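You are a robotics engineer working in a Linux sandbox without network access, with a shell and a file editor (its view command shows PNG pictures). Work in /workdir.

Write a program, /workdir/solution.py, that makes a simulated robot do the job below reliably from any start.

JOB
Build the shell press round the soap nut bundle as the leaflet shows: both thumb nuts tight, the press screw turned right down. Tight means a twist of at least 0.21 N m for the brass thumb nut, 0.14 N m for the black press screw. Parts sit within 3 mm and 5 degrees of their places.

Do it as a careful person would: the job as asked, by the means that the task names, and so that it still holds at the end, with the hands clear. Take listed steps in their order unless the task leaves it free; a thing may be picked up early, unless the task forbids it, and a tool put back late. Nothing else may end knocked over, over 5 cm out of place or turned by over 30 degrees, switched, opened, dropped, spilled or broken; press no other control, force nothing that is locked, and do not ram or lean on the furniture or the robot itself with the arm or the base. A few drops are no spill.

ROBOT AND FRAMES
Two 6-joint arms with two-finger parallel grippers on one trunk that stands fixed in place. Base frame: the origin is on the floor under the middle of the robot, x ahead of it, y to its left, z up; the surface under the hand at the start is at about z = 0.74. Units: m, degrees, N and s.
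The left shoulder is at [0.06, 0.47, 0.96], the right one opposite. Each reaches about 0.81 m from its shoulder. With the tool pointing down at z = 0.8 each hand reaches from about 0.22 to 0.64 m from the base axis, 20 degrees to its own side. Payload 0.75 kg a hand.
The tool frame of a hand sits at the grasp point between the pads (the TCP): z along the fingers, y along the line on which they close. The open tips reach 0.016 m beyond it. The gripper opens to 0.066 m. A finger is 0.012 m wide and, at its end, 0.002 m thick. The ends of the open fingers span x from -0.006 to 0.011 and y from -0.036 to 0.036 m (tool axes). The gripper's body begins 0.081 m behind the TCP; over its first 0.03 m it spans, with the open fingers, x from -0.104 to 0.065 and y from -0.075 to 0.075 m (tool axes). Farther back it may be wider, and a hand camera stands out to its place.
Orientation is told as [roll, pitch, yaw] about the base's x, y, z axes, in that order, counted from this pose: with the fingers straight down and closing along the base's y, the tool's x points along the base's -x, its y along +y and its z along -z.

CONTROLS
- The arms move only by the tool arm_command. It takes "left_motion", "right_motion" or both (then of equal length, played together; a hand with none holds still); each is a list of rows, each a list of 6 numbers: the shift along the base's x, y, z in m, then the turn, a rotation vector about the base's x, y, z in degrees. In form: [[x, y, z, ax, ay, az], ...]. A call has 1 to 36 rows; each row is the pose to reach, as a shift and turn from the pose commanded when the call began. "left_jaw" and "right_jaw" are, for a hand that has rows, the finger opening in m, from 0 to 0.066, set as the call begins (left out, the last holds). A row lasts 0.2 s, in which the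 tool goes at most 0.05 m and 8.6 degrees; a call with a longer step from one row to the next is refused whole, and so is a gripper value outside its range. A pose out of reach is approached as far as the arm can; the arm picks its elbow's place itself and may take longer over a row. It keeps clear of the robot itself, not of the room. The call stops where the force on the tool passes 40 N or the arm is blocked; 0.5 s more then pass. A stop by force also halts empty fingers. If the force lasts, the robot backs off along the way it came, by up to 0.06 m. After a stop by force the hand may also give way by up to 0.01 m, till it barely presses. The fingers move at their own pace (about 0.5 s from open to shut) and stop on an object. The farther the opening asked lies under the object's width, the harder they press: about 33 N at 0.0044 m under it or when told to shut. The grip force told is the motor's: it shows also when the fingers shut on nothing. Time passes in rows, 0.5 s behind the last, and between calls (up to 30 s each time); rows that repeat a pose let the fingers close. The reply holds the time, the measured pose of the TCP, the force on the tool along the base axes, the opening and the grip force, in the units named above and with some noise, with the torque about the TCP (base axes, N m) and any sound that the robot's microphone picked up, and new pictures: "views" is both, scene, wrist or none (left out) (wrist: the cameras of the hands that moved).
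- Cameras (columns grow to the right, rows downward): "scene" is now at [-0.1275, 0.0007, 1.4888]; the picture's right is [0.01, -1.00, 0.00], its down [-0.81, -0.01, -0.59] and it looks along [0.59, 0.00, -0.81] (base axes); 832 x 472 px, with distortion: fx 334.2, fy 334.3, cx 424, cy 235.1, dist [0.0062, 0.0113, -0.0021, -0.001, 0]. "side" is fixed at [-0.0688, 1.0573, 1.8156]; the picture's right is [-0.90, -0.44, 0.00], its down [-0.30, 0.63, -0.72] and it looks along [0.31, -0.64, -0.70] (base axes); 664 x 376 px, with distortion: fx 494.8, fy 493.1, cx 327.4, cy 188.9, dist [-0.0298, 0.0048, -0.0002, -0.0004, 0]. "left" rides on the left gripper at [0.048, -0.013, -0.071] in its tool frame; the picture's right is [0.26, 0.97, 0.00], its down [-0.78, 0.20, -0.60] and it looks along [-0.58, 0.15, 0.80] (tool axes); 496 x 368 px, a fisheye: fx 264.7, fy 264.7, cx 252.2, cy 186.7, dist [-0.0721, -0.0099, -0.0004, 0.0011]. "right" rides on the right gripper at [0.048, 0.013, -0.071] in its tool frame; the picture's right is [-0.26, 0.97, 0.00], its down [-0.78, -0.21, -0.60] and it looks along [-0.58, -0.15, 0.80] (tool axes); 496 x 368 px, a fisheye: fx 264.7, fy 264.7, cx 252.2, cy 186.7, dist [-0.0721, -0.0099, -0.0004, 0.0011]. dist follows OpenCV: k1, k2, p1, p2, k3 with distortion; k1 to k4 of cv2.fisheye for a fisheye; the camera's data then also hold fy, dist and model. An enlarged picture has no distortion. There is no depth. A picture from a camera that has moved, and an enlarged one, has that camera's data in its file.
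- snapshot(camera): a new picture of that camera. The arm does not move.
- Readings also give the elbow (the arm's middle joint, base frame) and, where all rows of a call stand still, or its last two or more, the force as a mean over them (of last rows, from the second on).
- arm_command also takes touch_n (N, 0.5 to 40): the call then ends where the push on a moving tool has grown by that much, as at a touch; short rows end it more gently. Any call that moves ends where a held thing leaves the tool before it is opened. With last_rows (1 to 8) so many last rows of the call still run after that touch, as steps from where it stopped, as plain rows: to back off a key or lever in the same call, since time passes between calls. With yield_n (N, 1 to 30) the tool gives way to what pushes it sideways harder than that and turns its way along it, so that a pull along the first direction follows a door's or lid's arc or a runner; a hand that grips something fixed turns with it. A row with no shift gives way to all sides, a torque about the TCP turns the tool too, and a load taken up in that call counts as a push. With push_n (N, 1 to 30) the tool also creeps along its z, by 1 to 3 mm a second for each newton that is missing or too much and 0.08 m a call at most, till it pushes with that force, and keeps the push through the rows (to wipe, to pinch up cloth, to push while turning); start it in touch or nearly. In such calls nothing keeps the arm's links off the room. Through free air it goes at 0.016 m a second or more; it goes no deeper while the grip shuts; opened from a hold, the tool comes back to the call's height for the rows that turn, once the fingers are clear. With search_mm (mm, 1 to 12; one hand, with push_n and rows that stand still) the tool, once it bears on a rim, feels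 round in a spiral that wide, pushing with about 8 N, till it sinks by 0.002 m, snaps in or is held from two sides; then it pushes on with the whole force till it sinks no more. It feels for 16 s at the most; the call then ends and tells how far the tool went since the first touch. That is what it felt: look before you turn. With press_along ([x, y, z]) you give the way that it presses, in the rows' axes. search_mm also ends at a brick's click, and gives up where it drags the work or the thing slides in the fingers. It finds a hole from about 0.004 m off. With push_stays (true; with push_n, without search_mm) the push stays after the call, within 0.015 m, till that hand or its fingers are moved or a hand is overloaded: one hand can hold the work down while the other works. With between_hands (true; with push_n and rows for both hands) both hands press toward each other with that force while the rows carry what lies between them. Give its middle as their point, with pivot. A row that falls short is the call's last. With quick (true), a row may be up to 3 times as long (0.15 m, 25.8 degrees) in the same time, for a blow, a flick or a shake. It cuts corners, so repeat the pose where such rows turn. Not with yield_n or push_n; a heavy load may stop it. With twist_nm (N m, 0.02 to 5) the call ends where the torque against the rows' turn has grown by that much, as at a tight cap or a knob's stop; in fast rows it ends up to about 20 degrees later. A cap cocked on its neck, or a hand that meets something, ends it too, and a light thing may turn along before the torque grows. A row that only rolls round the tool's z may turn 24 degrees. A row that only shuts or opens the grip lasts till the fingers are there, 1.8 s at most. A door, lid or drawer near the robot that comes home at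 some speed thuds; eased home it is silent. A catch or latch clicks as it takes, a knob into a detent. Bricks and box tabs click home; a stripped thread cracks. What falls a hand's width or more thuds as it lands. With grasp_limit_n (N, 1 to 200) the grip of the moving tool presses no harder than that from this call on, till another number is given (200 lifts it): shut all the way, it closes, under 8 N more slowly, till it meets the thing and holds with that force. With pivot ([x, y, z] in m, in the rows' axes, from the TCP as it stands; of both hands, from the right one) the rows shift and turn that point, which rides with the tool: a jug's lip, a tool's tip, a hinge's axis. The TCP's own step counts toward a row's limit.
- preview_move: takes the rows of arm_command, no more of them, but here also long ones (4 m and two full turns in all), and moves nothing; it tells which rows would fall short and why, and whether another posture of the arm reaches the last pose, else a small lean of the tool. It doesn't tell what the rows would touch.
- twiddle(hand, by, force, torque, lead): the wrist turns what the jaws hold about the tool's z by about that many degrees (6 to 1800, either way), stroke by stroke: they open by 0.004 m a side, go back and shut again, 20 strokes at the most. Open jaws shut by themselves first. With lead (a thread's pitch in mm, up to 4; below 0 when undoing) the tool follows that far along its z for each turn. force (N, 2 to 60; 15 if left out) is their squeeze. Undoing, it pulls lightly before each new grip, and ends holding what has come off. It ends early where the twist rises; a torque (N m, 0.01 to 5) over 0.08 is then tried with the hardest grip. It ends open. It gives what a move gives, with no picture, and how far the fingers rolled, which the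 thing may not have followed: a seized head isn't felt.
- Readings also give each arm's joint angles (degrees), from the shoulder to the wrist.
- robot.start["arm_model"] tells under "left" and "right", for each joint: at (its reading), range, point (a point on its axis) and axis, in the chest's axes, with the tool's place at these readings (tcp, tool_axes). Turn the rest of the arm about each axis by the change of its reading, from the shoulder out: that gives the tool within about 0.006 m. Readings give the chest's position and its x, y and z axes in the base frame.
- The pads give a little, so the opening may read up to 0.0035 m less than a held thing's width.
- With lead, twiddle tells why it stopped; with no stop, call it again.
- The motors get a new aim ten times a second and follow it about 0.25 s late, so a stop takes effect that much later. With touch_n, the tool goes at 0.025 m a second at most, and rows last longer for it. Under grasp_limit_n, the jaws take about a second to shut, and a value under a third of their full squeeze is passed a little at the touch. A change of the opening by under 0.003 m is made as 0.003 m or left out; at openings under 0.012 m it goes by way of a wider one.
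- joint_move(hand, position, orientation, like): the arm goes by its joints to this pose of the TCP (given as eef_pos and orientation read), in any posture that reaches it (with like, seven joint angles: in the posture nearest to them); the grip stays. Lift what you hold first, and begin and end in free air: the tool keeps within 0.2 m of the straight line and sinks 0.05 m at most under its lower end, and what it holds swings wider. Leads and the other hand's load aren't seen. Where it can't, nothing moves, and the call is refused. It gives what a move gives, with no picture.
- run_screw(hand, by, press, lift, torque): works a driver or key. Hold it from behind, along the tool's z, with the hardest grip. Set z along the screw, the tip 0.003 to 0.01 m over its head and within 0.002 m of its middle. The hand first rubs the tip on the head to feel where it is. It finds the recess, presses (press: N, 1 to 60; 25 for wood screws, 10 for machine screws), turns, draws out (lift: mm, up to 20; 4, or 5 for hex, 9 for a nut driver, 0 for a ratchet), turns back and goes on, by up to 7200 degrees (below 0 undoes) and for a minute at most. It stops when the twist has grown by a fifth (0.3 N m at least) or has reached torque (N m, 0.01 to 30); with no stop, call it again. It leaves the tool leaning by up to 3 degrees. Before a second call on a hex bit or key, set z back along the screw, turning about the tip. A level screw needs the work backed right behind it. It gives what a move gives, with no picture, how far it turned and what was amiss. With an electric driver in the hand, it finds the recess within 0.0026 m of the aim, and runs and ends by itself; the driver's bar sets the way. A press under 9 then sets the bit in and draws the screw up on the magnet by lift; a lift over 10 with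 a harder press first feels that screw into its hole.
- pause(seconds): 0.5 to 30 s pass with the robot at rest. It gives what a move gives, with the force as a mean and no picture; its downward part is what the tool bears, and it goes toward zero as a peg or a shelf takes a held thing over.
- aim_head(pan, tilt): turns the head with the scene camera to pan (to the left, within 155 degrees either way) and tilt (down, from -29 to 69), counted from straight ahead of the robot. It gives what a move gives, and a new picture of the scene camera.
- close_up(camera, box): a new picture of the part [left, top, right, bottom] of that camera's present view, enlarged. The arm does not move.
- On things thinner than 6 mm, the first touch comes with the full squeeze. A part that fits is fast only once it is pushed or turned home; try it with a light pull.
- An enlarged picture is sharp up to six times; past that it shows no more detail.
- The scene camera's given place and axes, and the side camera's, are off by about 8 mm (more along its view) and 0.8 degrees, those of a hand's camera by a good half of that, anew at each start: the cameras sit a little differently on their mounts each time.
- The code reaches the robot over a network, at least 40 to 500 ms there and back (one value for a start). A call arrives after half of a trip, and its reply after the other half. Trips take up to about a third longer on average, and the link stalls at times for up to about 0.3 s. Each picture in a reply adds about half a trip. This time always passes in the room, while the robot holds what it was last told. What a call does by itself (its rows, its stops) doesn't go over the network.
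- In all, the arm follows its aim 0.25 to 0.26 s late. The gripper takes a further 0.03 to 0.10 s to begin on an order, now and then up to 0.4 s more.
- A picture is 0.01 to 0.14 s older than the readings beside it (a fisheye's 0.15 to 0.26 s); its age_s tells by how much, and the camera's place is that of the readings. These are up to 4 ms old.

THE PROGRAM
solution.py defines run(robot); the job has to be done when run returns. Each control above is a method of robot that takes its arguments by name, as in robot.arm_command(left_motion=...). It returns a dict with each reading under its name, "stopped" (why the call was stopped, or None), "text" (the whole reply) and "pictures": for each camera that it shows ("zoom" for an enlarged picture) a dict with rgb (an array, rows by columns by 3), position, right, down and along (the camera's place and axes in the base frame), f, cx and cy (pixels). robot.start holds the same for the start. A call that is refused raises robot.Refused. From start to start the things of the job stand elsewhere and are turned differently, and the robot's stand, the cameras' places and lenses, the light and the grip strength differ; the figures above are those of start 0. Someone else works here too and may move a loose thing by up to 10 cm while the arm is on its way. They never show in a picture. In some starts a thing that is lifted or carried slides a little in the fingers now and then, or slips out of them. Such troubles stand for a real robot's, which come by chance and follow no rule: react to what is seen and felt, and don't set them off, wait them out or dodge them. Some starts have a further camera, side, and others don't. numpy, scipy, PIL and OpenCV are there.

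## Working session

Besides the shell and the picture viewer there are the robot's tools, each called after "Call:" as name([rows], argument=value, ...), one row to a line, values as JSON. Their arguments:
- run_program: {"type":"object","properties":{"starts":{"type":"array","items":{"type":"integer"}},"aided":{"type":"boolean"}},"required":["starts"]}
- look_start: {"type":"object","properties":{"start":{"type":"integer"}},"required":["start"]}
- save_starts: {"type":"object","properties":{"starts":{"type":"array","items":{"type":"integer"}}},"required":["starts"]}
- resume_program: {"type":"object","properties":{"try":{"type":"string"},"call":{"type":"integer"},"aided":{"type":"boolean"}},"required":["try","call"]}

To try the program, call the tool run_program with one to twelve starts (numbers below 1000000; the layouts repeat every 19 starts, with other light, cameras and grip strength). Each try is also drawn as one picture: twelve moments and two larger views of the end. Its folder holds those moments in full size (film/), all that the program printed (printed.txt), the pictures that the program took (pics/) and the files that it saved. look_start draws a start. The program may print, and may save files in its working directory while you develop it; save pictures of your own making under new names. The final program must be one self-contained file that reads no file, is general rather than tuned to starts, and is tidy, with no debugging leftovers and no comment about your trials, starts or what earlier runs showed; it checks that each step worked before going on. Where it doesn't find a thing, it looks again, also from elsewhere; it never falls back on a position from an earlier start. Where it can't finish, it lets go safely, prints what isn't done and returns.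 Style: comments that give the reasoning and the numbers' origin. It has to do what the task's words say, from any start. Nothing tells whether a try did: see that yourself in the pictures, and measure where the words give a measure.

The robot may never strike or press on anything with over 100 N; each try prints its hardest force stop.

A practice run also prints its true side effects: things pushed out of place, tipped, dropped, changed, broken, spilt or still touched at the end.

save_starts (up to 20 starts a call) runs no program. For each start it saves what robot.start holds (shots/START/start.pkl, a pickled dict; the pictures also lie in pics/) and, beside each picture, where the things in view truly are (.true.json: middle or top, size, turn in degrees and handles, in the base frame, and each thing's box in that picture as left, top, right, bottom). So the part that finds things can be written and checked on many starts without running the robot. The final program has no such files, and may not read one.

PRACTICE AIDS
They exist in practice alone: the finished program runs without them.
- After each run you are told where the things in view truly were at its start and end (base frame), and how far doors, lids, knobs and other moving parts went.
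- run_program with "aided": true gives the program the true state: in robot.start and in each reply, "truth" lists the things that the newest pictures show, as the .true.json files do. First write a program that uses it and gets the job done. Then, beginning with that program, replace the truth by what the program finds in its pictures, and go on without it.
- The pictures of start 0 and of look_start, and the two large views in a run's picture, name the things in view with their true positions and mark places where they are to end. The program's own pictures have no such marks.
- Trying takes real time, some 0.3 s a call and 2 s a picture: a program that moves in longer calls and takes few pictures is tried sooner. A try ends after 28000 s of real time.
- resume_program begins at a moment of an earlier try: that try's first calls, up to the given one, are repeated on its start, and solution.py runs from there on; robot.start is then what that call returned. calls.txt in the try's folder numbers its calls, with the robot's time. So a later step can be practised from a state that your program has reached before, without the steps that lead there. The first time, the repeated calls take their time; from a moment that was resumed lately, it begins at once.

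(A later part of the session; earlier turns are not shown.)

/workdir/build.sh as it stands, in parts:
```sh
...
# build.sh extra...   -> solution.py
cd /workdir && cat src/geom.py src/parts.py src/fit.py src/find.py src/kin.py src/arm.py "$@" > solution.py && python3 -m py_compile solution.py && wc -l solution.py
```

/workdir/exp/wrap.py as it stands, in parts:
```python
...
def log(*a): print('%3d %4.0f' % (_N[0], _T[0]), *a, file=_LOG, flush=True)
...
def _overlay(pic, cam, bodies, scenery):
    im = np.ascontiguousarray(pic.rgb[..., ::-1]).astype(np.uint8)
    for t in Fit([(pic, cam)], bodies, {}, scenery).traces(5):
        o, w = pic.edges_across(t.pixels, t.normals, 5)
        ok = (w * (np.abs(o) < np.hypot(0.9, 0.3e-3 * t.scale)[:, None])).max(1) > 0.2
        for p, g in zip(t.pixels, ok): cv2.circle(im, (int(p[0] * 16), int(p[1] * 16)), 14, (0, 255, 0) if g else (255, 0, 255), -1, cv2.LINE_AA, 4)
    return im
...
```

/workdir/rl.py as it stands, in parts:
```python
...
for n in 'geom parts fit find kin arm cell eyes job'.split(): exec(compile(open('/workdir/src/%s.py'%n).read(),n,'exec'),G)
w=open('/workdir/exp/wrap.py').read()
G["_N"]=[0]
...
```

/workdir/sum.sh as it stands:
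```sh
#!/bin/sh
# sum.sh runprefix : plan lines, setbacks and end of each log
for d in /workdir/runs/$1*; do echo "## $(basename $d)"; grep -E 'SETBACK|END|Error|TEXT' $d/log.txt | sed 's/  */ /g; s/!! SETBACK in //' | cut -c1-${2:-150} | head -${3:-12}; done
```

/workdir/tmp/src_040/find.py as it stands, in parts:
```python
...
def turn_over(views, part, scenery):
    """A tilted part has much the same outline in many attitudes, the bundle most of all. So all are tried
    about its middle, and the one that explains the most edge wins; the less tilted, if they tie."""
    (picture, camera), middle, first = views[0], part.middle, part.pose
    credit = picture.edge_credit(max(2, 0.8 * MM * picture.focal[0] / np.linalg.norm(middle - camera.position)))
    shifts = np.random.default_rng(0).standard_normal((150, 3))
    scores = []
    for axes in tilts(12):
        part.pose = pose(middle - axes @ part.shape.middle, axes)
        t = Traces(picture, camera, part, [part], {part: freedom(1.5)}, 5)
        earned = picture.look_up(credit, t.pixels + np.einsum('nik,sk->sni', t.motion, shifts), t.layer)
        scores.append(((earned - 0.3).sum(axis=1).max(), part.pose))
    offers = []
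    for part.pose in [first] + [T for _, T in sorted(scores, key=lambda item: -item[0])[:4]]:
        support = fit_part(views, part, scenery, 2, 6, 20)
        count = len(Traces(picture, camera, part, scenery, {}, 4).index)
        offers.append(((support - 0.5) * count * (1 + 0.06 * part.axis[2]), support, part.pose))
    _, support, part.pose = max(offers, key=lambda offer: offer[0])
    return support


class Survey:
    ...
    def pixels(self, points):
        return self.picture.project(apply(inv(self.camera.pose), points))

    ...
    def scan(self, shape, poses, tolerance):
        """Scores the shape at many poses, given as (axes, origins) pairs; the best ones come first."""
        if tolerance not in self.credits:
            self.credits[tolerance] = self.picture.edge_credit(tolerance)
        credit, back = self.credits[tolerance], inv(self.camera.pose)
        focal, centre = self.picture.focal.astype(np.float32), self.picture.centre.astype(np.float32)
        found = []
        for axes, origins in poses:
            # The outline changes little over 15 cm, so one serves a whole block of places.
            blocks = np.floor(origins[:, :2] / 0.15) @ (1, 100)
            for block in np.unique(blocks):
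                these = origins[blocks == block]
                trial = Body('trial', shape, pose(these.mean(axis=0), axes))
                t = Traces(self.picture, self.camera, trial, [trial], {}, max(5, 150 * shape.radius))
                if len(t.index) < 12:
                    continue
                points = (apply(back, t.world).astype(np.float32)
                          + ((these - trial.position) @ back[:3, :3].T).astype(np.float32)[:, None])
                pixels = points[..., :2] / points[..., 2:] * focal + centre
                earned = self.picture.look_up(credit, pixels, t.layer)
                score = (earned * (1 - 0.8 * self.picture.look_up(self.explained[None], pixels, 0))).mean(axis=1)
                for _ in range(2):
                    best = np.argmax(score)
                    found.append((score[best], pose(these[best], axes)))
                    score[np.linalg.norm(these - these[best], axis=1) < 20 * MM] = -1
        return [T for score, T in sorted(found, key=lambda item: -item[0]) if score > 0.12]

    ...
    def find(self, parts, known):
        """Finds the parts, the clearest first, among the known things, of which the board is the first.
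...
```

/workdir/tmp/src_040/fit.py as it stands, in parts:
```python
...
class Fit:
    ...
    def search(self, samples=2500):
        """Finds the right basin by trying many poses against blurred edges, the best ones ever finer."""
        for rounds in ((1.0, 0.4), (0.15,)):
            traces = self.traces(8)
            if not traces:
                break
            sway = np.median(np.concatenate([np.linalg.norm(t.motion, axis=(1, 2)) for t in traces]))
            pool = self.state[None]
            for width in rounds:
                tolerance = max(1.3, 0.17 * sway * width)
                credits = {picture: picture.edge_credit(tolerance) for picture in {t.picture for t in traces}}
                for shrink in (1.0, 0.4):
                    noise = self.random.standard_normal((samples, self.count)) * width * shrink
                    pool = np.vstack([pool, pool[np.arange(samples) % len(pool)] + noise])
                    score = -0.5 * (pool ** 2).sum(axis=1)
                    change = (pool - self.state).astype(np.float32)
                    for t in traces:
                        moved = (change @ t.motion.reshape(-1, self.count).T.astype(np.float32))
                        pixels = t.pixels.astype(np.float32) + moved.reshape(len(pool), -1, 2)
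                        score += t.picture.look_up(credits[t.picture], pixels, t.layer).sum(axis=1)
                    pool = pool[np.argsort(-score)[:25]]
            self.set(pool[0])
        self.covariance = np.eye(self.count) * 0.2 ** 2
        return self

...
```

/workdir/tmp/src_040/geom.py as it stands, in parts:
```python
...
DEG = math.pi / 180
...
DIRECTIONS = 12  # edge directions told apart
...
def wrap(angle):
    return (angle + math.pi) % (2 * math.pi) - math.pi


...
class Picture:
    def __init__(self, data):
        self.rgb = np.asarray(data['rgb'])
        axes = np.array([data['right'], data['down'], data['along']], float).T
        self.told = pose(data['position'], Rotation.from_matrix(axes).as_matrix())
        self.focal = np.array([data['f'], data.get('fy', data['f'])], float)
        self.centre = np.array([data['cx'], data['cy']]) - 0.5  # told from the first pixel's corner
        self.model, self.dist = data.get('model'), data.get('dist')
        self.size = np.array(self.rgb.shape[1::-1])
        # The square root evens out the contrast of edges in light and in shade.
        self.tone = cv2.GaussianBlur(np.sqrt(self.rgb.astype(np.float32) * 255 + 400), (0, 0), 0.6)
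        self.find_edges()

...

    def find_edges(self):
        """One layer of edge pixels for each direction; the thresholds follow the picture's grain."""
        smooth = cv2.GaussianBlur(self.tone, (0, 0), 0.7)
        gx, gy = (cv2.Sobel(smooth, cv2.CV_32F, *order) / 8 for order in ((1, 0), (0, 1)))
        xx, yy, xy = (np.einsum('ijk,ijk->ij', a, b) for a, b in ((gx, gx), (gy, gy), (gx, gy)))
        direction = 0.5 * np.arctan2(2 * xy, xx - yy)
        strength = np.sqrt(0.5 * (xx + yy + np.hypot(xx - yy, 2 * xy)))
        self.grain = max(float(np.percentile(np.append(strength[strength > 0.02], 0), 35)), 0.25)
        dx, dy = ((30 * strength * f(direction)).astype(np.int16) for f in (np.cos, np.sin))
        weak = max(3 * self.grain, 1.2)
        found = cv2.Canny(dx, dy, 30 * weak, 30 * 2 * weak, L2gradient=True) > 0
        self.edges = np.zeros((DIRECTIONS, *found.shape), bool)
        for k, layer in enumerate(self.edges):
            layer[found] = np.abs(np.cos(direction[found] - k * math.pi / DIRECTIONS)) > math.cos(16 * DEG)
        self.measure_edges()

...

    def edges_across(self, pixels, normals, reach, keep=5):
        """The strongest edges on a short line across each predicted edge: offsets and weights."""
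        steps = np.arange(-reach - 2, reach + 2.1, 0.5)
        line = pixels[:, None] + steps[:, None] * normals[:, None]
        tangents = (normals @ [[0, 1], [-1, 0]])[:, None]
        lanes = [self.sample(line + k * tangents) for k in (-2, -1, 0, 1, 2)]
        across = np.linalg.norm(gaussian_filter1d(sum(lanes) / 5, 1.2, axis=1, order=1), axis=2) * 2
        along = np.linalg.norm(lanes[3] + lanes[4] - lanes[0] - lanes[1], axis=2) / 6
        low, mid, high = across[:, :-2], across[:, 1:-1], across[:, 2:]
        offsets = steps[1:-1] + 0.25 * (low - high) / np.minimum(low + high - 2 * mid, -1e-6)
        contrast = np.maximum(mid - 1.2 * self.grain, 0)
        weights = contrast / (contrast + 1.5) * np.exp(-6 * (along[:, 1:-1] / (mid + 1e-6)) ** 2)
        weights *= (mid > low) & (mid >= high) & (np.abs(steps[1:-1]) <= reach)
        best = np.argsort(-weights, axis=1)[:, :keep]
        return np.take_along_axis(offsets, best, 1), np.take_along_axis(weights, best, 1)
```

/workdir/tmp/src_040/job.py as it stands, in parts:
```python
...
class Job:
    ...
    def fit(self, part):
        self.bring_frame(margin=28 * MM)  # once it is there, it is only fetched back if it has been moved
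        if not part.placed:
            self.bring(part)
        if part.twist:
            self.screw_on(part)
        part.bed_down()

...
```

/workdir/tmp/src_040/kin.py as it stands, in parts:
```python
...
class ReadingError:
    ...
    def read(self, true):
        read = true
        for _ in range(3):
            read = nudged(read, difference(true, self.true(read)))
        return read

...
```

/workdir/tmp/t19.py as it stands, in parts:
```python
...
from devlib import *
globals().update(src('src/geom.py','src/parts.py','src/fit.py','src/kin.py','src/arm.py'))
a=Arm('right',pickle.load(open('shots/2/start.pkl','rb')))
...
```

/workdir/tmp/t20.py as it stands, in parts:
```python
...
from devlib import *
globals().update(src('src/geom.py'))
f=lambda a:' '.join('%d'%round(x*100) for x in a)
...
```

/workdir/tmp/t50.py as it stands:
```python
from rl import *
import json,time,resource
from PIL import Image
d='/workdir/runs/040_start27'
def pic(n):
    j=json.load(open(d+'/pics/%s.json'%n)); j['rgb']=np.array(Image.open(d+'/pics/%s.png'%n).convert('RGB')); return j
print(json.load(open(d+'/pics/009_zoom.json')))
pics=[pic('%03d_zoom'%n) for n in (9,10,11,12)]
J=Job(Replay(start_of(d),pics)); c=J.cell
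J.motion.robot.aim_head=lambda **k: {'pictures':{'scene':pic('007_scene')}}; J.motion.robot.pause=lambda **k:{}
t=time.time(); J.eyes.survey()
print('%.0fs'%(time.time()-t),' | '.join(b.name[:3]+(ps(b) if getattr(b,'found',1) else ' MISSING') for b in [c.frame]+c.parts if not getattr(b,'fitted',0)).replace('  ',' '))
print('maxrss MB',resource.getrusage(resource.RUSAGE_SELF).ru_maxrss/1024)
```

```bash
cd /workdir && cat src/job.py
```

```text
# ----------------------------------------------------------------------------
# The job
# ----------------------------------------------------------------------------

SPIN = 160 * DEG  # a stroke on a thread runs from -SPIN to SPIN; the last joint ends at 180 degrees
FULL_GRIP = 200   # the value of grasp_limit_n that lifts the limit


class Job:
    """The steps of the leaflet."""

    def __init__(self, robot):
        self.motion = Motion(robot)
        self.arms = self.motion.arms
        self.cell = Cell(self.arms)
        self.eyes = Eyes(self.motion, self.cell)

    # Moving about

    @staticmethod
    def rest_pose(arm):
        """In front of the shoulder, out of the head camera's view of the table."""
        return pose((0.25, -0.5 * arm.side, 1.05), DOWN)

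    def at_rest(self, arm):
        return np.linalg.norm(arm.hand.position - self.rest_pose(arm)[:3, 3]) < 0.05

    def park(self, arms):
        for arm in arms:
            if not self.at_rest(arm):
                self.travel(arm, self.rest_pose(arm))

    def make_way_for(self, arm):
        self.park([other for other in self.arms if other is not arm])

    def travel(self, arm, T, opening=None):
        path = self.cell.route(arm, T, max(arm.opening, opening or 0))
        self.motion.follow({arm: path}, speed=0.7 if arm.held else 1.0, jaws=opening, hold=2)
        self.check_hold(arm)

    def shift(self, arm, way):
        """A short straight move that gives way towards the shoulder where the arm's reach ends."""
        self.motion.move(arm, arm.linkage.drawn_in(shifted(arm.hand.pose, way), 0.985), speed=0.3, hold=2)

    def settle(self, arm, T, within, point=PAD, tries=5):
        """Brings a point of the hand to its place at T; within is the miss allowed along each tool axis in mm."""
        self.motion.move(arm, T, speed=0.3, hold=1)
        for number in range(tries):
            if arm.miss(T, within, point) < 1 + 0.15 * number:
                break
            self.motion.peck(arm, T, -T[:3, 2] * 5 * MM)

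    @staticmethod
    def check_hold(arm):
        if arm.held and not arm.grips(arm.held):
            part = arm.let_go()
            part.lose()
            raise Setback('the %s is not in the %s hand' % (part.name, arm.name))

    def overview(self):
        self.park(self.arms)
        self.eyes.survey()

    def prepare(self):
        for arm in self.arms:
            self.motion.anchor(arm)
        self.motion.follow({arm: [arm.joints_for(self.rest_pose(arm))] for arm in self.arms}, jaws=45 * MM, hold=3)
        for arm in self.arms:
            self.eyes.calibrate(arm)
        self.eyes.survey()

    # Step 1: the frame

    def bring_frame(self, margin=18 * MM):
        frame = self.cell.frame
        for _ in range(6):
            if self.cell.frame_in_place(margin):
                frame.pose = pose((*frame.position[:2], TABLE), about_z(heading(frame.pose[:, 0])))
                return
            self.park(self.arms)
            ways, stages = self.cell.plan_drag()
            self.take_posts(ways)
            self.drag(ways, stages)
            self.leave_posts(list(ways))
            self.overview()
        raise Setback('the frame does not come to where the arms can work on it')

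    def take_posts(self, ways):
        frame = self.cell.frame
        for arm, way in ways.items():
            self.travel(arm, post_grip(frame.pose, arm, *way) @ pose((0, 0, -80 * MM)), 40 * MM)
            self.eyes.look(arm, frame)
            self.motion.move(arm, post_grip(frame.pose, arm, *way) @ pose((0, 0, -40 * MM)), speed=0.5, hold=2)
            self.eyes.look(arm, frame)
            self.settle(arm, post_grip(frame.pose, arm, *way), (3, 2, 3))
        self.motion.jaws(ways, 0.0)
        if not self.on_posts(ways):
            raise Setback('a hand missed its post')

    @staticmethod
    def on_posts(arms):
        return all(11 * MM < arm.opening < 17 * MM for arm in arms)  # a post is 14 mm thick

    def drag(self, ways, stages):
        """Slides the frame along the stages as far as these grips go. The soft arms trail their command, so they
        are led by an imagined frame that is moved on by what the real one still lacks."""
        cell, frame, steered = self.cell, self.cell.frame, len(ways) == 2
        start = led = frame.pose
        offsets = {arm: arm.hand.position - post_grip(start, arm, *way)[:3, 3] for arm, way in ways.items()}

        def to_go(T):
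            return np.linalg.norm((stages[-1] - T)[:2, 3])

        def headings():
            return np.array([heading(frame.pose[:3, :3].T @ arm.hand.axis) for arm in ways])

        first = headings()
        for number in range(24 if steered else 3):
            aim = next((T for T in stages if to_go(T) < to_go(frame.pose) - 20 * MM), stages[-1])
            lack, lead = difference(aim, frame.pose), difference(led, frame.pose)
            if to_go(frame.pose) < 5 * MM and abs(lack[5]) < 5 * DEG or np.linalg.norm(lead[:2]) > 35 * MM:
                break
            share = 30 * MM / max(np.linalg.norm(lack[:2]), 37 * MM)
            turn = np.clip(0.8 * lack[5], -18 * DEG - lead[5], 18 * DEG - lead[5]) * steered
            step = np.r_[lack[:2] * share, -lead[2], 0, 0, turn]
            led, real = nudged(led, step), nudged(frame.pose, step)
            if number and not (cell.hands_apart(real, ways, 6 * MM) and all(
                    cell.can_hold(real, arm, way, 6 * MM) and arm.strain(post_grip(led, arm, *way)) < math.inf
                    for arm, way in ways.items())):
                break
            try:
                self.motion.follow({arm: arm.straight(shifted(post_grip(led, arm, *way), offsets[arm]))
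                                    for arm, way in ways.items()}, speed=0.3, touching=True)
            except Setback:  # a post has slipped out, or the frame has met something: look again
                break
            posts = {way[0]: arm.hand.position - 3 * MM * arm.hand.axis - offsets[arm] for arm, way in ways.items()}
            axes = about_z(heading(posts[1] - posts[-1])) if steered else start[:3, :3]
            middle = np.mean([at - post * POST * axes[:, 0] for post, at in posts.items()], axis=0)
            frame.pose = pose((*middle[:2], surface([cell.board], middle)), axes)
            # A post that turns between the pads rolls towards the tips, by 5 mm in 40 degrees.
            if not self.on_posts(ways) or np.abs(wrap(headings() - first)).max() > 35 * DEG:
                break

    def leave_posts(self, arms):
        self.motion.relax(arms)
        self.motion.jaws(arms, 40 * MM)
        self.motion.follow({arm: arm.straight(arm.hand.pose @ pose((0, 0, -60 * MM))) for arm in arms}, speed=0.5)

    # Steps 2 to 9: taking the parts and putting them in

    def seek(self, part):
        """Looks for a missing part again from the head, and then from each side of the table with the hands."""
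        self.overview()
        for (y, turn), arm in itertools.product(((-0.15, 0), (-0.15, 50), (-0.35, 0), (-0.4, 70)), self.arms):
            if part.found:
                break
            self.make_way_for(arm)
            self.travel(arm, pose((0.26, arm.side * y, 1.02), tool_axes(arm.side * turn * DEG)), Arm.OPEN)
            with contextlib.suppress(Setback):  # too little that is known shows from there
                self.eyes.survey_from(arm)
        if not part.found:
            raise Setback('the %s is nowhere in sight' % part.name)

    def pick(self, arm, part, grasp, T):
        """Takes the part with the hand at about T. Returns False if from close by it lies otherwise than planned."""
        planned, clear = T @ inv(grasp), part.depth(grasp)

        def grip(back=0.0):
            return part.like(part.pose, planned) @ grasp @ pose((0, 0, -back))

        self.make_way_for(arm)
        self.travel(arm, grip(clear + 36 * MM), part.opening)
        self.eyes.look(arm, part)
        if angle_between(part.axis, planned[:3, 2]) > 12 * DEG:
            return False
        self.motion.move(arm, grip(clear + 3 * MM), speed=0.4, hold=2)
        self.eyes.look(arm, part)
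        spare = (part.opening - part.width) / 2 / MM
        if arm.miss(grip(clear), (5, spare / 3, 10)) > 1:
            self.settle(arm, grip(clear), (3, spare / 3, 4))
        self.settle(arm, grip(), (1.6, 2, 1.5))
        self.motion.jaws([arm], 0.0)
        arm.take(part)
        self.check_hold(arm)
        self.shift(arm, UP * 35 * MM)
        self.check_hold(arm)
        return True

    @staticmethod
    def hand_for(arm, place, planned):
        """The hand's pose, turned as planned, that brings the held part to the place."""
        part = arm.held
        return part.like(place, planned @ part.local) @ inv(part.local)

    def set_down(self, arm, place, planned):
        def at(height):
            return shifted(self.hand_for(arm, place, planned), UP * height)

        self.travel(arm, at(25 * MM))
        with contextlib.suppress(Setback):  # the soft arm also finds the table unseen
            self.eyes.look(arm)
        self.settle(arm, at(6 * MM), (3, 3, 3))
        self.motion.move(arm, at(-3 * MM), speed=0.1, touching=True, hold=1)
        part = self.release(arm)
        if place[2, 2] > 0.99:
            self.eyes.look(arm, part)
        else:  # let go tilted, it has dropped one way or the other
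            part.lose()

    def release(self, arm):
        self.check_hold(arm)
        self.motion.relax([arm])
        part = arm.let_go()
        self.open_and_leave(arm, part)
        return part

    def open_and_leave(self, arm, part):
        self.motion.jaws([arm], part.width + 14 * MM)
        self.shift(arm, -arm.hand.axis * (part.depth(inv(part.pose) @ arm.hand.pose) + 22 * MM))

    @staticmethod
    def viewpoint(arm, part, T):
        """T, or for the bridge, which hides the frame from straight above, a pose that looks past its edge."""
        return arm.linkage.drawn_in(T @ pose((0, -arm.side * 30 * MM, 0)), 0.985) if part.name == 'bridge' else T

    def line_up(self, arm, planned):
        """Holds the part a little over its mate and looks at both. Returns the hand's pose for fitting it,
        which is another than planned if the part has swung in the fingers."""
        cell, part = self.cell, arm.held
        seat, rise = cell.fitting(part)
        for _ in range(3):
            above = self.hand_for(arm, cell.seat(part, part.entry + 14 * MM), planned)
            self.travel(arm, self.viewpoint(arm, part, above))
            self.eyes.look(arm)
            if angle_between(self.hand_for(arm, seat, planned)[:3, 2], planned[:3, 2]) < 5 * DEG:
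                return planned
            cost, planned = cell.best_grip(arm, part, seat, inv(part.local), rise)
            if cost == math.inf:
                break
        raise Setback('the %s sits too crooked in the hand' % part.name)

    def insert(self, arm, planned):
        """Brings the held part over its seat and into its mate, trying again where it lands on the rim."""
        cell, part = self.cell, arm.held
        within = 0.9, 0.9, 2.5  # the fits have about 1 mm of play

        def at(height):
            return self.hand_for(arm, shifted(cell.seat(part), np.r_[aside, height]), planned)

        def press(height, speed=0.1):
            self.motion.move(arm, at(height), speed=speed, touching=True, hold=1)
            self.check_hold(arm)
            return cell.off_seat(part)[:2]

        for number in range(10):
            # From the fourth try on, the aim goes round by the golden angle.
            aside = (number > 2) * 1.1 * MM * np.array([math.cos(2.4 * number), math.sin(2.4 * number)])
            if number % 3 == 0:
                planned = self.line_up(arm, planned)
            self.settle(arm, at(part.entry + 4 * MM), within, part.local[:3, 3], tries=3)
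            if number % 3 == 0 and part.name != 'bridge':
                self.eyes.look(arm)
                if arm.miss(at(part.entry + 3 * MM), (0.9, 0.9, 4), part.local[:3, 3]) > 1:
                    self.settle(arm, at(part.entry + 3 * MM), within, part.local[:3, 3], tries=3)
            sideways, height = press(max(part.entry - 8 * MM, part.let_go - 5 * MM))
            if part.name == 'nut':  # it sinks only 1.5 mm onto its stud, but cannot stay on top if this well centred
                if height < part.entry - 1.2 * MM or height < part.entry + 0.5 * MM and sideways < 1.1 * MM:
                    return
            elif height < part.entry - 3 * MM:
                depth = part.entry - part.let_go
                if depth > 7 * MM:
                    height = press(part.let_go - (0 if part.name == 'bundle' else 4 * MM), speed=0.15)[1]
                if height < part.let_go + max(depth / 4, 3 * MM):
                    return
        raise Setback('the %s does not go into its place' % part.name)

    def check_placed(self, arm, part):
        """Looks whether the part sits on its seat, or on the start of its thread."""
        if part.name == 'bridge':
            self.motion.move(arm, self.viewpoint(arm, part, arm.hand.pose), speed=0.3, hold=2)
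        part.hang_on(self.cell.frame)
        try:
            self.eyes.look(arm, part)
            part.placed = self.cell.sits(part, part.stays)
        finally:
            if not part.placed:
                part.hang_on(None)
        return part.placed

    def hover(self, part):
        """Brings an open hand upright over the part on the frame."""
        arm, T = self.cell.plan_over_seat(part)
        self.make_way_for(arm)
        self.travel(arm, shifted(T, UP * (part.depth(part.grasp()) + 16 * MM)), part.width + 16 * MM)
        return arm

    def bring(self, part):
        for _ in range(8):
            if not part.found:
                self.seek(part)
            if part.strayed and np.linalg.norm(self.cell.off_seat(part)[:2]) < part.stays + 8 * MM:
                with contextlib.suppress(Setback):  # dropped onto its seat, it may sit well as it is
                    if self.check_placed(self.hover(part), part):
                        return
            arm, grasp, T, place, planned = self.cell.plan(part)
            if not self.pick(arm, part, grasp, T):
                continue
            if place is not None:
                self.set_down(arm, place, planned)
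                continue
            self.insert(arm, planned)
            self.release(arm)
            if part.name == 'bundle':  # it has fallen the last of the way
                part.pose = self.cell.seat(part)
            if self.check_placed(arm, part):
                return
        raise Setback('the %s does not come to sit right' % part.name)

    # Steps 8 and 9: the threads

    def take_hold(self, arm, part, spin, force):
        """Opens, turns the hand to spin, and takes the part where it has got to on its thread."""
        self.motion.roll(arm, spin, 23 * DEG, wait=3, jaws=part.width + 16 * MM)
        self.eyes.look(arm, part)
        grasp = part.grasp()
        T = part.like(pose(part.position), arm.hand.pose @ inv(grasp)) @ grasp
        if arm.miss(T, (1.5, 2.5, 2.2)) > 1:
            self.settle(arm, T, (1.5, 2.5, 2.2))
        self.motion.jaws([arm], 0.0, force)
        if not arm.grips(part):
            raise Setback('the hand has missed the %s' % part.name)

    def run_down(self, arm, part):
        """Turns the part, stroke by stroke, till it bears. The grip is light, so that the pads slip first there."""
        heights = []
        for _ in range(20):
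            self.take_hold(arm, part, -SPIN, 17)
            # The arm stands alike at each look, so its own readings best tell how far the part has come down.
            heights.append(apply(arm.read @ inv(arm.hand.pose), part.position)[2])
            near = self.cell.off_seat(part)[1] < 3.5 * MM
            part.captive |= near or heights[0] - heights[-1] > 1.5 * MM
            # Three strokes make 3.3 mm on the nuts' thread and 4.7 mm on the screw's.
            if len(heights) > 3 and heights[-4] - heights[-1] < 1.2 * MM:
                if near:  # it bears, but the pads slip before the twist shows
                    return
                if not part.captive:  # it is to be put on afresh
                    part.placed = part.strayed = False
                    part.hang_on(None)
                raise Setback('the %s does not run on its thread' % part.name)
            # A stop comes 0.25 s late, so the strokes are slower where the seat may come.
            stopped = self.motion.roll(arm, SPIN, (9 if near else 16) * DEG, twist_nm=0.09)
            self.motion.relax([arm])
            if stopped and near:
                return
        raise Setback('the %s does not come to bear' % part.name)

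    def wrench(self, arm, part, by, step, **options):
        """Takes the part afresh with the full grip, and turns the hand by so many degrees, step degrees a row.
        Returns whether the twist stopped it, and the twist read at the end."""
        self.take_hold(arm, part, min(arm.expected[5], 100 * DEG), FULL_GRIP)
        stopped = self.motion.roll(arm, arm.expected[5] + by * DEG, step * DEG, **options)
        twist = arm.twist
        self.motion.relax([arm])
        return stopped, twist

    def tighten(self, arm, part):
        """Twists till the robot has stopped twice at 0.065 N m more than is asked, which covers the wrist's friction.

        From where a part bears, that takes some 20 degrees; in a long turn that slips, the hand rolls off it.
        The pads hold about 0.009 N m for each newton of grip on a nut, so a weak grip slips near the twist asked.
        They hold more in a brisk turn, and under a lasting twist the nut creeps on by about 0.1 degrees a second.
        """
        stops, twists = 0, []
        while len(twists) < 2 + stops:
            stopped, twist = self.wrench(arm, part, 28, 1, twist_nm=part.twist + 0.065)
            stops += stopped
            if stops == 2:
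                return
            twists.append(twist)
        if part.name != 'nut' or not stops and max(twists) < 0.11:  # turning freely, it reads up to 0.05
            raise Setback('the %s is not tight yet' % part.name)
        self.wrench(arm, part, 48, 24)
        for _ in range(4):
            self.wrench(arm, part, 20, 0.2)

    def screw_on(self, part):
        arm = self.hover(part)
        self.run_down(arm, part)
        self.tighten(arm, part)
        self.open_and_leave(arm, part)
        self.eyes.look(arm, part)
        self.motion.anchor(arm)
        if not self.cell.sits(part, 0):
            raise Setback('the %s is not right down' % part.name)

    # The whole

    def fit(self, part):
        self.bring_frame(margin=28 * MM)  # once it is there, it is only fetched back if it has been moved
        if not part.placed:
            self.bring(part)
        if part.twist:
            self.screw_on(part)
        part.bed_down()

    def withdraw(self, arm):
        """Takes a hand away from whatever it was at; only a loose part that it holds comes along."""
        with contextlib.suppress(Setback):
            self.check_hold(arm)
        self.motion.relax([arm])
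        if not arm.held:
            self.motion.jaws([arm], arm.opening + 16 * MM)
        self.shift(arm, (UP if arm.held else -arm.hand.axis) * 55 * MM)
        self.motion.anchor(arm)

    def recover(self):
        """Empties the hands and looks afresh at where everything is."""
        for arm in self.arms:
            if not self.at_rest(arm):
                self.withdraw(arm)
        self.overview()
        for arm in self.arms:
            if arm.held:
                self.set_down(arm, *self.cell.plan_put_aside(arm))

    @staticmethod
    def persist(step, recover, attempts=9):
        """Does a step; after a setback, recovers and tries again."""
        for attempt in range(1, attempts + 1):
            try:
                if attempt > 1:
                    recover()
                return step()
            except Setback:
                if attempt == attempts:
                    raise

    def run(self):
        try:
            self.persist(self.prepare, lambda: None)
            self.persist(self.bring_frame, self.recover)
            for part in self.cell.parts:
                self.persist(functools.partial(self.fit, part), self.recover)
        except Setback as setback:
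            left = ', '.join(part.name for part in self.cell.parts if not part.fitted)
            print('The press is not finished: %s. Still to fit: %s.' % (setback, left))
            with contextlib.suppress(Setback):
                self.recover()
        with contextlib.suppress(Setback):
            self.persist(lambda: self.park(self.arms), self.recover)


def run(robot):
    Job(robot).run()
```

```bash
cd /workdir && export OMP_NUM_THREADS=1; export PYTHONPATH=/workdir:$PYTHONPATH; cat tight.py; python3 tight.py 040; ./sum.sh 040
```

```text
# per nut/screw: yaw past the catch yaw after each step of tighten (aided logs), twists and grip
import sys,re,glob
for d in sorted(glob.glob('/workdir/runs/%s*'%sys.argv[1])):
    cur=None; outs=[]; intight=False
    for l in open(d+'/log.txt'):
        m=re.search(r'== check_placed \w+ (nut|screw)',l)
        if m: cur=dict(name=m.group(1),y0=None,s=[]); outs.append(cur); intight=False
        if not cur: continue
        if '== tighten' in l: intight=True; cur['s'].append('T')
        if '== pick' in l: intight=False
        m=re.search(r'LOOK.*seat.*TRUE\[.*?\] y(-?\d+)',l)
        if m:
            y=int(m.group(1))
            if cur['y0'] is None: cur['y0']=y
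            elif intight: cur['s'].append('[%d]'%((cur['y0']-y+180)%360-180))
        m=re.search(r'tw(-?[\d.]+) g(\d+)(.*)',l)
        if m and intight and (float(m.group(1))>0.08 or 'torque' in m.group(3)): cur['s'].append('%s%s'%(m.group(1)[1:],'S' if 'torque' in m.group(3) else '')); cur['g']=m.group(2)
        if 'SETBACK' in l and intight: cur['s'].append('!!')
    for c in outs:
        if c['s']: print(d[-7:],c['name'],'g'+c.get('g',''),' '.join(c['s']))
start19 nut g31 T [1] .00S [8] .27 [9] .25 [10] .21 [10] .32 .25 .23 [12] .32 .29 .21 [15] .22 .29 .21 [17] .23 .30 .22 [18]
start19 nut g31 T [0] 0.14S [10] 0.02S [11]
start19 screw g31 T [-3] 0.05S [8] 0.06S [9]
start20 nut g23 T [3] .25 [6] .17 [7] .17 [9] .19 .14 .21 [10] .20 .16 .22 [11] .20 .13 .17 [13] .22 .15 .18 [14]
start20 nut g23 T [1] .20 [4] .13 [5] [1] .19 .15 .22 [2] .17 .13 .18 [3] .18 .13 .14 [4] .18 .13 .18 [4]
start20 screw g24 T [-16] 0.01S [-8] 0.09S [-7]
start21 nut g33 T [17] 0.00S [23] 0.04S [24]
start21 nut g33 T [4] .23 [10] 0.03S [11] 0.03S [12]
start21 screw g33 T [-18] 0.11S [-7] 0.02S [-5]
start22 nut g30 T [12] .24 [24] 0.04S [25] 0.01S [26]
start22 nut g30 T [-2] .29 [11] 0.13S [12] 0.06S [13]
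start22 screw g30 T [-3] 0.01S [17] .01S [17]
start23 nut g24 T [1] .26 [5] .20 [6] .16 [8] .13 .17 .14 [9] .17 .14 .17 [10] .15 .13 .19 [11] .16 .17 .13 [11]
start23 nut g24 T [5] .23 [19] .21 [20] .17 [21] .19 .16 .21 [22] .21 .17 .22 [23] .23 .18 .24 [24] .19 .14 .18 [25]
start23 screw g24 T [-15] 0.11S [-8] 0.03S [-7]
start24 nut g26 T [14] .20 [22] .20 [23] .10 [23] .19 .32 .20 [24] .16 .20 .15 [25] .21 .24 .11 [27] .16 .22 .13 [28]
start24 nut g26 T [1] .23 [6] .23 [7] .12 [9] .19 .17 .18 [10] .22 .12 .14 [11] .25 .14 .22 [13] .19 .18 .10 [14]
start24 screw g26 T [-18] 0.12S [-9] .02S [-8]
start25 nut g31 T [9] 0.05S [23] .34 [25] 0.04S [25]
start25 nut g32 T [-1] 0.01S [10] 0.11S [11]
start25 screw g32 T [-3] 0.06S [8] 0.12S [10]
start26 nut g33 T [-4] .24 [8] .25 [10] .30 [14] .26 .28 .19 [16] .30 .32 .27 [18] .23 .28 .16 [19] .26 .30 .18 [20]
start26 nut g32 T [2] .20 [10] .17 [11] [17] .21 .22 .20 [19] .27 .19 .24 [20] .21 .21 .25 [21] .16 .21 .24 [22]
start26 screw g33 T [-18] 0.09S [-6] 0.09S [-5]
start29 nut g32 T [15] .21 [23] .25 [24] !! [21] 0.14S T [21] .16 [22] 0.01S [23] .23 [23] .32 [23] .21 .23 .30 [25] .28 .16 .21 [26] .21 .22 .30 [28] .22 .18 .23 [29]
start29 nut g33 T [17] .27 [24] .26 [25] .20 [28] .32 .17 .24 [30] .32 .15 .21 [31] .30 .22 .19 [33] .24 .24 .16 [35]
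start29 screw g33 T [-16] 0.09S [-6] 0.13S [-5]
start37 nut g24 T [19] .24 [21] .27 [21] .19 [23] .21 .21 .23 [24] .23 .21 .24 [26] .22 .17 .19 [27] .24 .18 .15 [28]
start37 nut g24 T [16] .33 [22] .02S [22] .28 [23] .18 [24] .17 .21 .23 [25] .16 .18 .22 [27] .18 .19 .20 [28] .25 .19 .24 [29]
start37 screw g25 T [-13] 0.09S [-3] 0.12S [-2]
start38 nut g33 T [2] 0.18S [9] 0.03S [9]
start38 nut g33 T [5] 0.11S [10] 0.08S [10]
start38 screw g33 T [-5] 0.05S [8] .03S [10]
## 040_start19
553 1325 END fitted 9 real 2920 s cpu 153
## 040_start20
744 1778 END fitted 9 real 3897 s cpu 210
## 040_start21
523 1227 END fitted 9 real 2685 s cpu 147
## 040_start22
595 1376 END fitted 9 real 2929 s cpu 158
## 040_start23
634 1592 END fitted 9 real 3452 s cpu 170
## 040_start24
 36 66 send : a move ended early: stopped in row 5 (right hand): the held thing left the tool; the commanded pose is now the measured one
 63 153 send : a move ended early: stopped in row 3 (right hand): the held thing left the tool; the commanded pose is now the measured one
 93 246 send : a move ended early: stopped in row 2 (right hand): the held thing left the tool; the commanded pose is now the measured one
653 1597 END fitted 9 real 3644 s cpu 200
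## 040_start25
 58 139 TEXT {} right hand out of reach, approached as far as the arm can: row 7 (row 7: joint 2 at its end (1 is at the shoulder); short by 0.004 m a
 58 139 send : a move ended early: right hand out of reach, approached as far as the arm can
243 586 send : a move ended early: stopped in row 6 (right hand): the held thing left the tool; the commanded pose is now the measured one
538 1256 END fitted 9 real 2684 s cpu 145
## 040_start26
708 1593 END fitted 9 real 3588 s cpu 161
## 040_start27
## 040_start29
268 715 send : a move ended early: stopped in row 6 (left hand): the held thing left the tool; the commanded pose is now the measured one
600 1374 roll : a turn ended early: stopped in row 2 (left hand): the held thing left the tool; the commanded pose is now the measured one
918 2206 END fitted 9 real 4332 s cpu 205
## 040_start37
126 334 look : the basket is not where it was
638 1562 END fitted 9 real 3532 s cpu 164
## 040_start38
496 996 END fitted 9 real 2315 s cpu 152
```

```bash
cd /workdir && python3 - <<'EOF'
import re
p='src/geom.py'; s=open(p).read()
s=s.replace("""        self.rgb = np.asarray(data['rgb'])
        axes""","""        rgb = np.asarray(data['rgb'], np.float32)
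        axes""")
s=s.replace("self.size = np.array(self.rgb.shape[1::-1])","self.size = np.array(rgb.shape[1::-1])")
s=s.replace("np.sqrt(self.rgb.astype(np.float32) * 255 + 400)","np.sqrt(rgb * 255 + 400)")
old=s[s.index("    def find_edges(self):"):s.index("    def edges_across(")]
new='''    def gradients(self):
        """The direction and strength of the steepest change at each pixel, over the three colours."""
        xx = yy = xy = 0
        for channel in cv2.split(self.tone):
            smooth = cv2.GaussianBlur(channel, (0, 0), 0.7)
            gx, gy = (cv2.Sobel(smooth, cv2.CV_32F, *order) / 8 for order in ((1, 0), (0, 1)))
            xx, yy, xy = xx + gx * gx, yy + gy * gy, xy + gx * gy
        return 0.5 * np.arctan2(2 * xy, xx - yy), np.sqrt(0.5 * (xx + yy + np.hypot(xx - yy, 2 * xy)))

    def find_edges(self):
        """One layer of edge pixels for each direction; the thresholds follow the picture's grain."""
        direction, strength = self.gradients()
        self.grain = max(float(np.percentile(np.append(strength[strength > 0.02], 0), 35)), 0.25)
        dx, dy = ((30 * strength * f(direction)).astype(np.int16) for f in (np.cos, np.sin))
        weak = max(3 * self.grain, 1.2)
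        found = cv2.Canny(dx, dy, 30 * weak, 30 * 2 * weak, L2gradient=True) > 0
        self.edges = np.zeros((DIRECTIONS, *found.shape), bool)
        for k, layer in enumerate(self.edges):
            layer[found] = np.abs(np.cos(direction[found] - k * math.pi / DIRECTIONS)) > math.cos(16 * DEG)
        self.measure_edges()

    def measure_edges(self):
        """The distance to the nearest edge of each direction, as a byte in quarters of a pixel."""
        distances = (cv2.distanceTransform((~layer).astype(np.uint8), cv2.DIST_L2, 5) for layer in self.edges)
        self.edge_distance = [np.minimum(4 * distance + 0.5, 255).astype(np.uint8) for distance in distances]

    def edge_credit(self, tolerance):
        """In hundredths: near 1 on an edge of the right direction, less what clutter would earn there by chance."""
        bell = np.round(100 * np.exp(-0.5 * (np.arange(256) / 4 / tolerance) ** 2)).astype(np.uint8)
        credit = np.empty(self.edges.shape, np.int8)
        for k, distance in enumerate(self.edge_distance):
            near = cv2.LUT(distance, bell)
            clutter = cv2.blur(near, (int(10 * tolerance + 20),) * 2)
            credit[k] = cv2.addWeighted(near, 1, clutter, -0.7, 0, dtype=cv2.CV_8S)
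        credit[:, [0, -1]] = credit[:, :, [0, -1]] = 0  # what falls outside the picture is looked up here
        return credit

    def look_up(self, layers, pixels, layer):
        x = np.clip(pixels[..., 0] + 0.5, 0, self.size[0] - 1).astype(np.int32)
        y = np.clip(pixels[..., 1] + 0.5, 0, self.size[1] - 1).astype(np.int32)
        return layers[layer, y, x]

    def earned(self, credit, pixels, layer):
        return self.look_up(credit, pixels, layer) * np.float32(0.01)

'''
s=s.replace(old,new); open(p,'w').write(s)
p='src/fit.py'; s=open(p).read()
s=s.replace("t.picture.look_up(credits[t.picture], pixels, t.layer)","t.picture.earned(credits[t.picture], pixels, t.layer)"); open(p,'w').write(s)
p='src/find.py'; s=open(p).read()
s=s.replace("earned = picture.look_up(credit,","earned = picture.earned(credit,").replace("earned = self.picture.look_up(credit,","earned = self.picture.earned(credit,"); open(p,'w').write(s)
p='exp/wrap.py'; s=open(p).read()
s=s.replace("im = np.ascontiguousarray(pic.rgb[..., ::-1]).astype(np.uint8)","im = np.ascontiguousarray(((pic.tone ** 2 - 400) / 255).clip(0, 255)[..., ::-1]).astype(np.uint8)"); open(p,'w').write(s)
EOF
grep -n "\.rgb\|look_up" src/*.py exp/wrap.py rl.py; export OMP_NUM_THREADS=1; export PYTHONPATH=/workdir:$PYTHONPATH; python3 -c "import numpy; print(numpy.__version__, (numpy.ones(3,'i1')*numpy.float32(.01)).dtype)"; timeout 550 python3 tmp/t51.py; timeout 200 python3 tmp/t50.py | tail -2
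```

```text
src/find.py:158:        return places[(self.picture.look_up(length[None], pixels, 0) > 2.5 * half) & ~behind_board]
src/find.py:180:                score = (earned * (1 - 0.8 * self.picture.look_up(self.explained[None], pixels, 0))).mean(axis=1)
src/geom.py:331:    def look_up(self, layers, pixels, layer):
src/geom.py:337:        return self.look_up(credit, pixels, layer) * np.float32(0.01)
2.3.5 float32
base 82.42578125
job 102.37890625
52s fra[572.8  14.43 745.1 ] t0.0 y7.3 | cup[616.05 140.16 746.93] t0.0 | sie[397.36 181.25 747.07] t0.0 | bas[498.16 138.05 747.19] t0.9 | bun[553.44 225.32 747.82] t0.0 | ram[674.13 278.15 740.33] t15.2 | bri[ 406.75 -176.26 749.26] t15.7 y125.0 | nut[ 462.19 -305.02 747.77] t0.0 | nut[ 499.8 -159.27 747.85] t0.0 | scr[ 605.05 -207.21 747.63] t0.6 y31.8
find_edges peak 135 before 63 rss 239
scan peak 159 before 151 rss 263
search peak 154 before 152 rss 263
refine peak 152 before 152 rss 263
strike_out_edges peak 111 before 75 rss 221
places peak 112 before 93 rss 233
stood peak 152 before 150 rss 255
maxrss MB 263.0859375 now 208.640625
31s fra[572.8  14.43 745.1 ] t0.0 y7.3 | cup[616.05 140.16 746.93] t0.0 | sie[397.36 181.25 747.07] t0.0 | bas[498.16 138.05 747.19] t0.9 | bun[553.44 225.32 747.82] t0.0 | ram[674.13 278.15 740.33] t15.2 | bri[ 406.75 -176.26 749.26] t15.7 y125.0 | nut[ 462.19 -305.02 747.77] t0.0 | nut[ 499.8 -159.27 747.85] t0.0 | scr[ 605.05 -207.21 747.63] t0.6 y31.8
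maxrss MB 260.06640625
```

```bash
cd /workdir && grep -n "== tighten" runs/040_start20/log.txt; awk '/== tighten/{n++} n==2' runs/040_start20/log.txt | cut -c1-220 | head -48
```

```text
482:456 1035 == tighten right nut
616:592 1396 == tighten left nut
746:726 1746 == tighten right screw
592 1396 == tighten left nut
593 1398    arm_com  l [273.8  24.6 903.4] o43.3 F[-1  2 -1] w[  -1   72 -100] 
595 1398 LOOK l d[-0.4 -0.5 -0.2  0.2 -0.2 -0.1] sup 0.77/502 | nut sup 0.94 d[-0.1 -0.1 -1.3 -0.3 -1.1 -0.1] [274.3  24.2 881. ] t0.8 seat[ 0.8  0.2 -0.4] t0.8 TRUE[271  28 888] y-93 t0
596 1402    arm_com  l [273.4  24.2 903.3] o27.0 F[-1  2  0] w[  -1   72 -100] tw-0.02 g23 
597 1411    arm_com  l [274.   24.4 903.3] o27.0 F[ 1 -3  1] w[  -1   72 -126] tw0.20 g24 
598 1413    arm_com  l [274.1  24.4 903.3] o27.0 F[ 2 -2  2] w[   0   72 -126] tw-0.07 g23 
599 1415    arm_com  l [274.7  25.  903.3] o43.7 F[0 1 0] w[  -1   72 -100] 
601 1415 LOOK l d[-0.4  0.1 -0.4 -0.  -0.2  0.1] sup 0.76/497 | nut sup 0.95 d[-0.4  0.2 -0.3  0.5  0.2  0.1] [274.   24.4 880.7] t0.4 seat[ 0.8  0.  -0.7] t0.4 TRUE[271  28 888] y-96 t0
602 1418    arm_com  l [274.6  24.9 902.9] o27.0 F[ 0  1 -1] w[ -1  72 -99] tw0.03 g23 
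603 1429    arm_com  l [279.5  24.1 903.2] o25.8 F[ 3 -5 -1] w[   0   72 -127] tw0.13 g24 
604 1431    arm_com  l [280.4  24.  903.4] o25.8 F[ 0  0 -1] w[   0   71 -127] tw-0.06 g23 
605 1433    arm_com  l [279.7  24.2 903.2] o43.7 F[ 0  2 -1] w[   0   72 -100] 
607 1433 LOOK l d[ 0.1 -0.1  0.1  0.1  0.1 -0. ] sup 0.79/500 | nut sup 0.97 d[-0.  -0.2 -0.1 -0.3  0.2 -0.1] [273.9  24.2 880.6] t0.3 seat[ 0.9 -0.1 -0.8] t0.3 TRUE[271  29 888] y-97 t0
608 1436    arm_com  l [274.   24.3 902.7] o43.7 F[0 1 0] w[ -1  72 -97] 
608 1436    settled [ 1.1 -0.1 -0.1] rot [-0.1 -0.1  0.8]
609 1438    arm_com  l [273.9  24.7 902.6] o27.0 F[0 0 1] w[ -2  72 -97] tw0.01 g23 
610 1439    arm_com  l [281.6  23.5 903.4] o19.4 F[  6 -10   0] w[  -1   72 -146] 
611 1441    arm_com  l [282.   23.7 903.4] o19.0 F[ 0  1 -4] w[   0   72 -146] 
612 1444    arm_com  l [281.8  23.8 903.5] o44.1 F[ 1 -1  2] w[  -1   72 -100] 
614 1444 LOOK l d[-1.4 -1.4 -2.4 -0.3  0.5 -0.1] sup 0.50/490 | nut sup 0.96 d[-5.4  4.5 -1.7  0.1  0.2  0.3] [268.5  28.7 878.9] t0.1 seat[-2.4 -5.5 -2.5] t0.1 TRUE[267  34 888] y-93 t0
615 1447    arm_com  l [268.   27.3 898.2] o43.7 F[ 2 -6 -2] w[ -2  71 -98] 
616 1449    arm_com  l [266.2  28.6 900.2] o43.7 F[ 1 -4  1] w[ -2  71 -98] 
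616 1449    settled [-1.2 -0.7  0.7] rot [ 0.  -0.1 -0. ]
617 1451    arm_com  l [266.3  28.5 900.1] o27.0 F[-1  2  0] w[ -2  71 -98] tw0.04 g23 
618 1459    arm_com  l [266.7  28.7 899.8] o27.0 F[0 2 0] w[  -2   71 -104] tw0.19 g23 
619 1466    arm_com  l [266.9  29.1 899.5] o27.0 F[ 2 -2  4] w[  -2   71 -111] tw0.15 g23 
620 1474    arm_com  l [267.2  29.3 899.3] o27.0 F[ 1 -2  3] w[  -2   71 -117] tw0.22 g23 
621 1475    arm_com  l [267.2  29.4 899.4] o27.0 F[ 2 -1 -1] w[  -1   72 -117] tw-0.01 g23 
622 1477    arm_com  l [267.6  30.2 899.5] o44.1 F[-1  3 -2] w[  -2   72 -100] 
624 1477 LOOK l d[ 0.3 -3.7 -1.5 -0.5 -0.1 -0.8] sup 0.51/554 | nut sup 0.97 d[ 0.8 -3.3 -1.  -0.2  0.3  1. ] [269.3  25.3 877.9] t0.4 seat[ 0.4 -3.4 -3.5] t0.4 TRUE[267  35 888] y-94 t0
625 1480    arm_com  l [268.3  26.3 899.5] o44.1 F[0 4 0] w[  -2   72 -100] 
625 1480    settled [ 0.2 -1.3  0.4] rot [0.  0.2 0.2]
626 1482    arm_com  l [268.5  25.7 899.8] o27.0 F[0 3 1] w[  -2   72 -100] tw0.03 g23 
627 1489    arm_com  l [268.3  25.8 899.6] o27.0 F[-1  4  1] w[  -2   72 -106] tw0.17 g23 
628 1497    arm_com  l [268.1  26.  899.3] o27.0 F[-2  3  3] w[  -2   72 -112] tw0.13 g23 
629 1504    arm_com  l [267.8  26.3 899.3] o26.6 F[-1  3  0] w[  -2   72 -119] tw0.18 g23 
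630 1506    arm_com  l [267.8  26.4 899.3] o26.6 F[ 0 -1 -3] w[  -1   72 -119] tw0.03 g23 
631 1508    arm_com  l [269.3  26.3 900.4] o43.7 F[-1  2 -1] w[  -2   72 -100] 
633 1508 LOOK l d[-0.7  0.1 -0.9 -0.1 -0.3 -0.5] sup 0.54/556 | nut sup 0.97 d[-0.3 -0.   0.1 -0.9 -0.1  1. ] [269.   25.3 878. ] t1.2 seat[ 0.4 -2.7 -3.4] t1.2 TRUE[267  35 888] y-95 t0
634 1511    arm_com  l [268.9  26.1 900.6] o27.0 F[ 2 -3  2] w[  -2   72 -100] tw-0.02 g23 
635 1519    arm_com  l [268.5  26.2 900.7] o27.0 F[-2  2  0] w[  -2   72 -105] tw0.18 g23 
636 1526    arm_com  l [268.1  26.4 900.6] o27.0 F[ 2 -4  5] w[  -2   72 -112] tw0.13 g23 
637 1534    arm_com  l [267.7  26.8 900.7] o27.0 F[ 0 -1  0] w[  -2   72 -119] tw0.14 g23 
638 1535    arm_com  l [267.7  26.9 900.7] o27.0 F[ 0  3 -5] w[  -1   72 -119] tw-0.01 g23 
639 1537    arm_com  l [268.7  26.9 900.8] o44.1 F[ 0  2 -2] w[  -1   72 -100] 
641 1537 LOOK l d[-1.2 -0.8  1.4  0.4 -0.5 -0.5] sup 0.78/569 | nut sup 0.98 d[-0.9  0.1  2.2 -0.1 -0.4  3. ] [268.1  25.4 880.2] t1.3 seat[ 0.9 -0.2 -1.2] t1.3 TRUE[267  35 888] y-96 t0
642 1541    arm_com  l [267.5  25.8 902.7] o27.0 F[ 2 -4  0] w[  -1   72 -100] tw-0.01 g23 
643 1548    arm_com  l [267.2  25.8 902.8] o27.0 F[0 1 0] w[  -1   73 -106] tw0.18 g23 
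```

```bash
cd /workdir && python3 - <<'EOF'
import glob,re
for d in sorted(glob.glob('runs/0[234]*')):
    try: L=open(d+'/log.txt').read().split('\n')
    except: continue
    for i,l in enumerate(L):
        if 'SETBACK' in l and ('held thing left' in l or 'is not in the' in l):
            prev=[x for x in L[:i] if '==' in x][-1]
            if 'drag' in prev or 'tighten' in prev or 'screw_on' in prev or 'hover' in prev: continue
            pk=[x for x in L[:i] if '== pick' in x]
            if not pk: continue
            name=pk[-1].split()[-1]
            last=[x for x in L[:i] if 'arm_com' in x][-1]
            sv=next((j for j in range(i,len(L)) if 'SURVEY' in L[j]),None)
            f=lambda s:[p for p in s.split('|') if name[:3] in p]
            print(d[5:],l[:8],name,prev[9:22],last[20:48],'=>',f(L[sv]) if sv else None, f(L[sv+1]) if sv and 'TRUTH' in L[sv+1] else '')
EOF
```

```text
030_start22 303  518 bridge == pick right  r [ 388.6 -178.7  801.3] o0 => [' bri[ 388.  -180.6  747.8] t0.0 y146.8 '] [' bri[ 385 -196  755] y-34 t0 ']
030_start24 1019 177 ram  == set_down    l [442.2  88.8 937.1] o0.0 => [' ram[436.6  82.6 747.8] t0.0 '] [' ram[430  87 763] y113 t0 ']
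030_start29 234  454 basket == insert lef  l [485.6  64.5 884. ] o0.0  => [' bas[493.2  76.7 746.6] t4.2 '] [' bas[499  79 772] y-92 t0 ']Traceback (most recent call last):
  File "<stdin>", line 7, in <module>
IndexError: list index out of range
```

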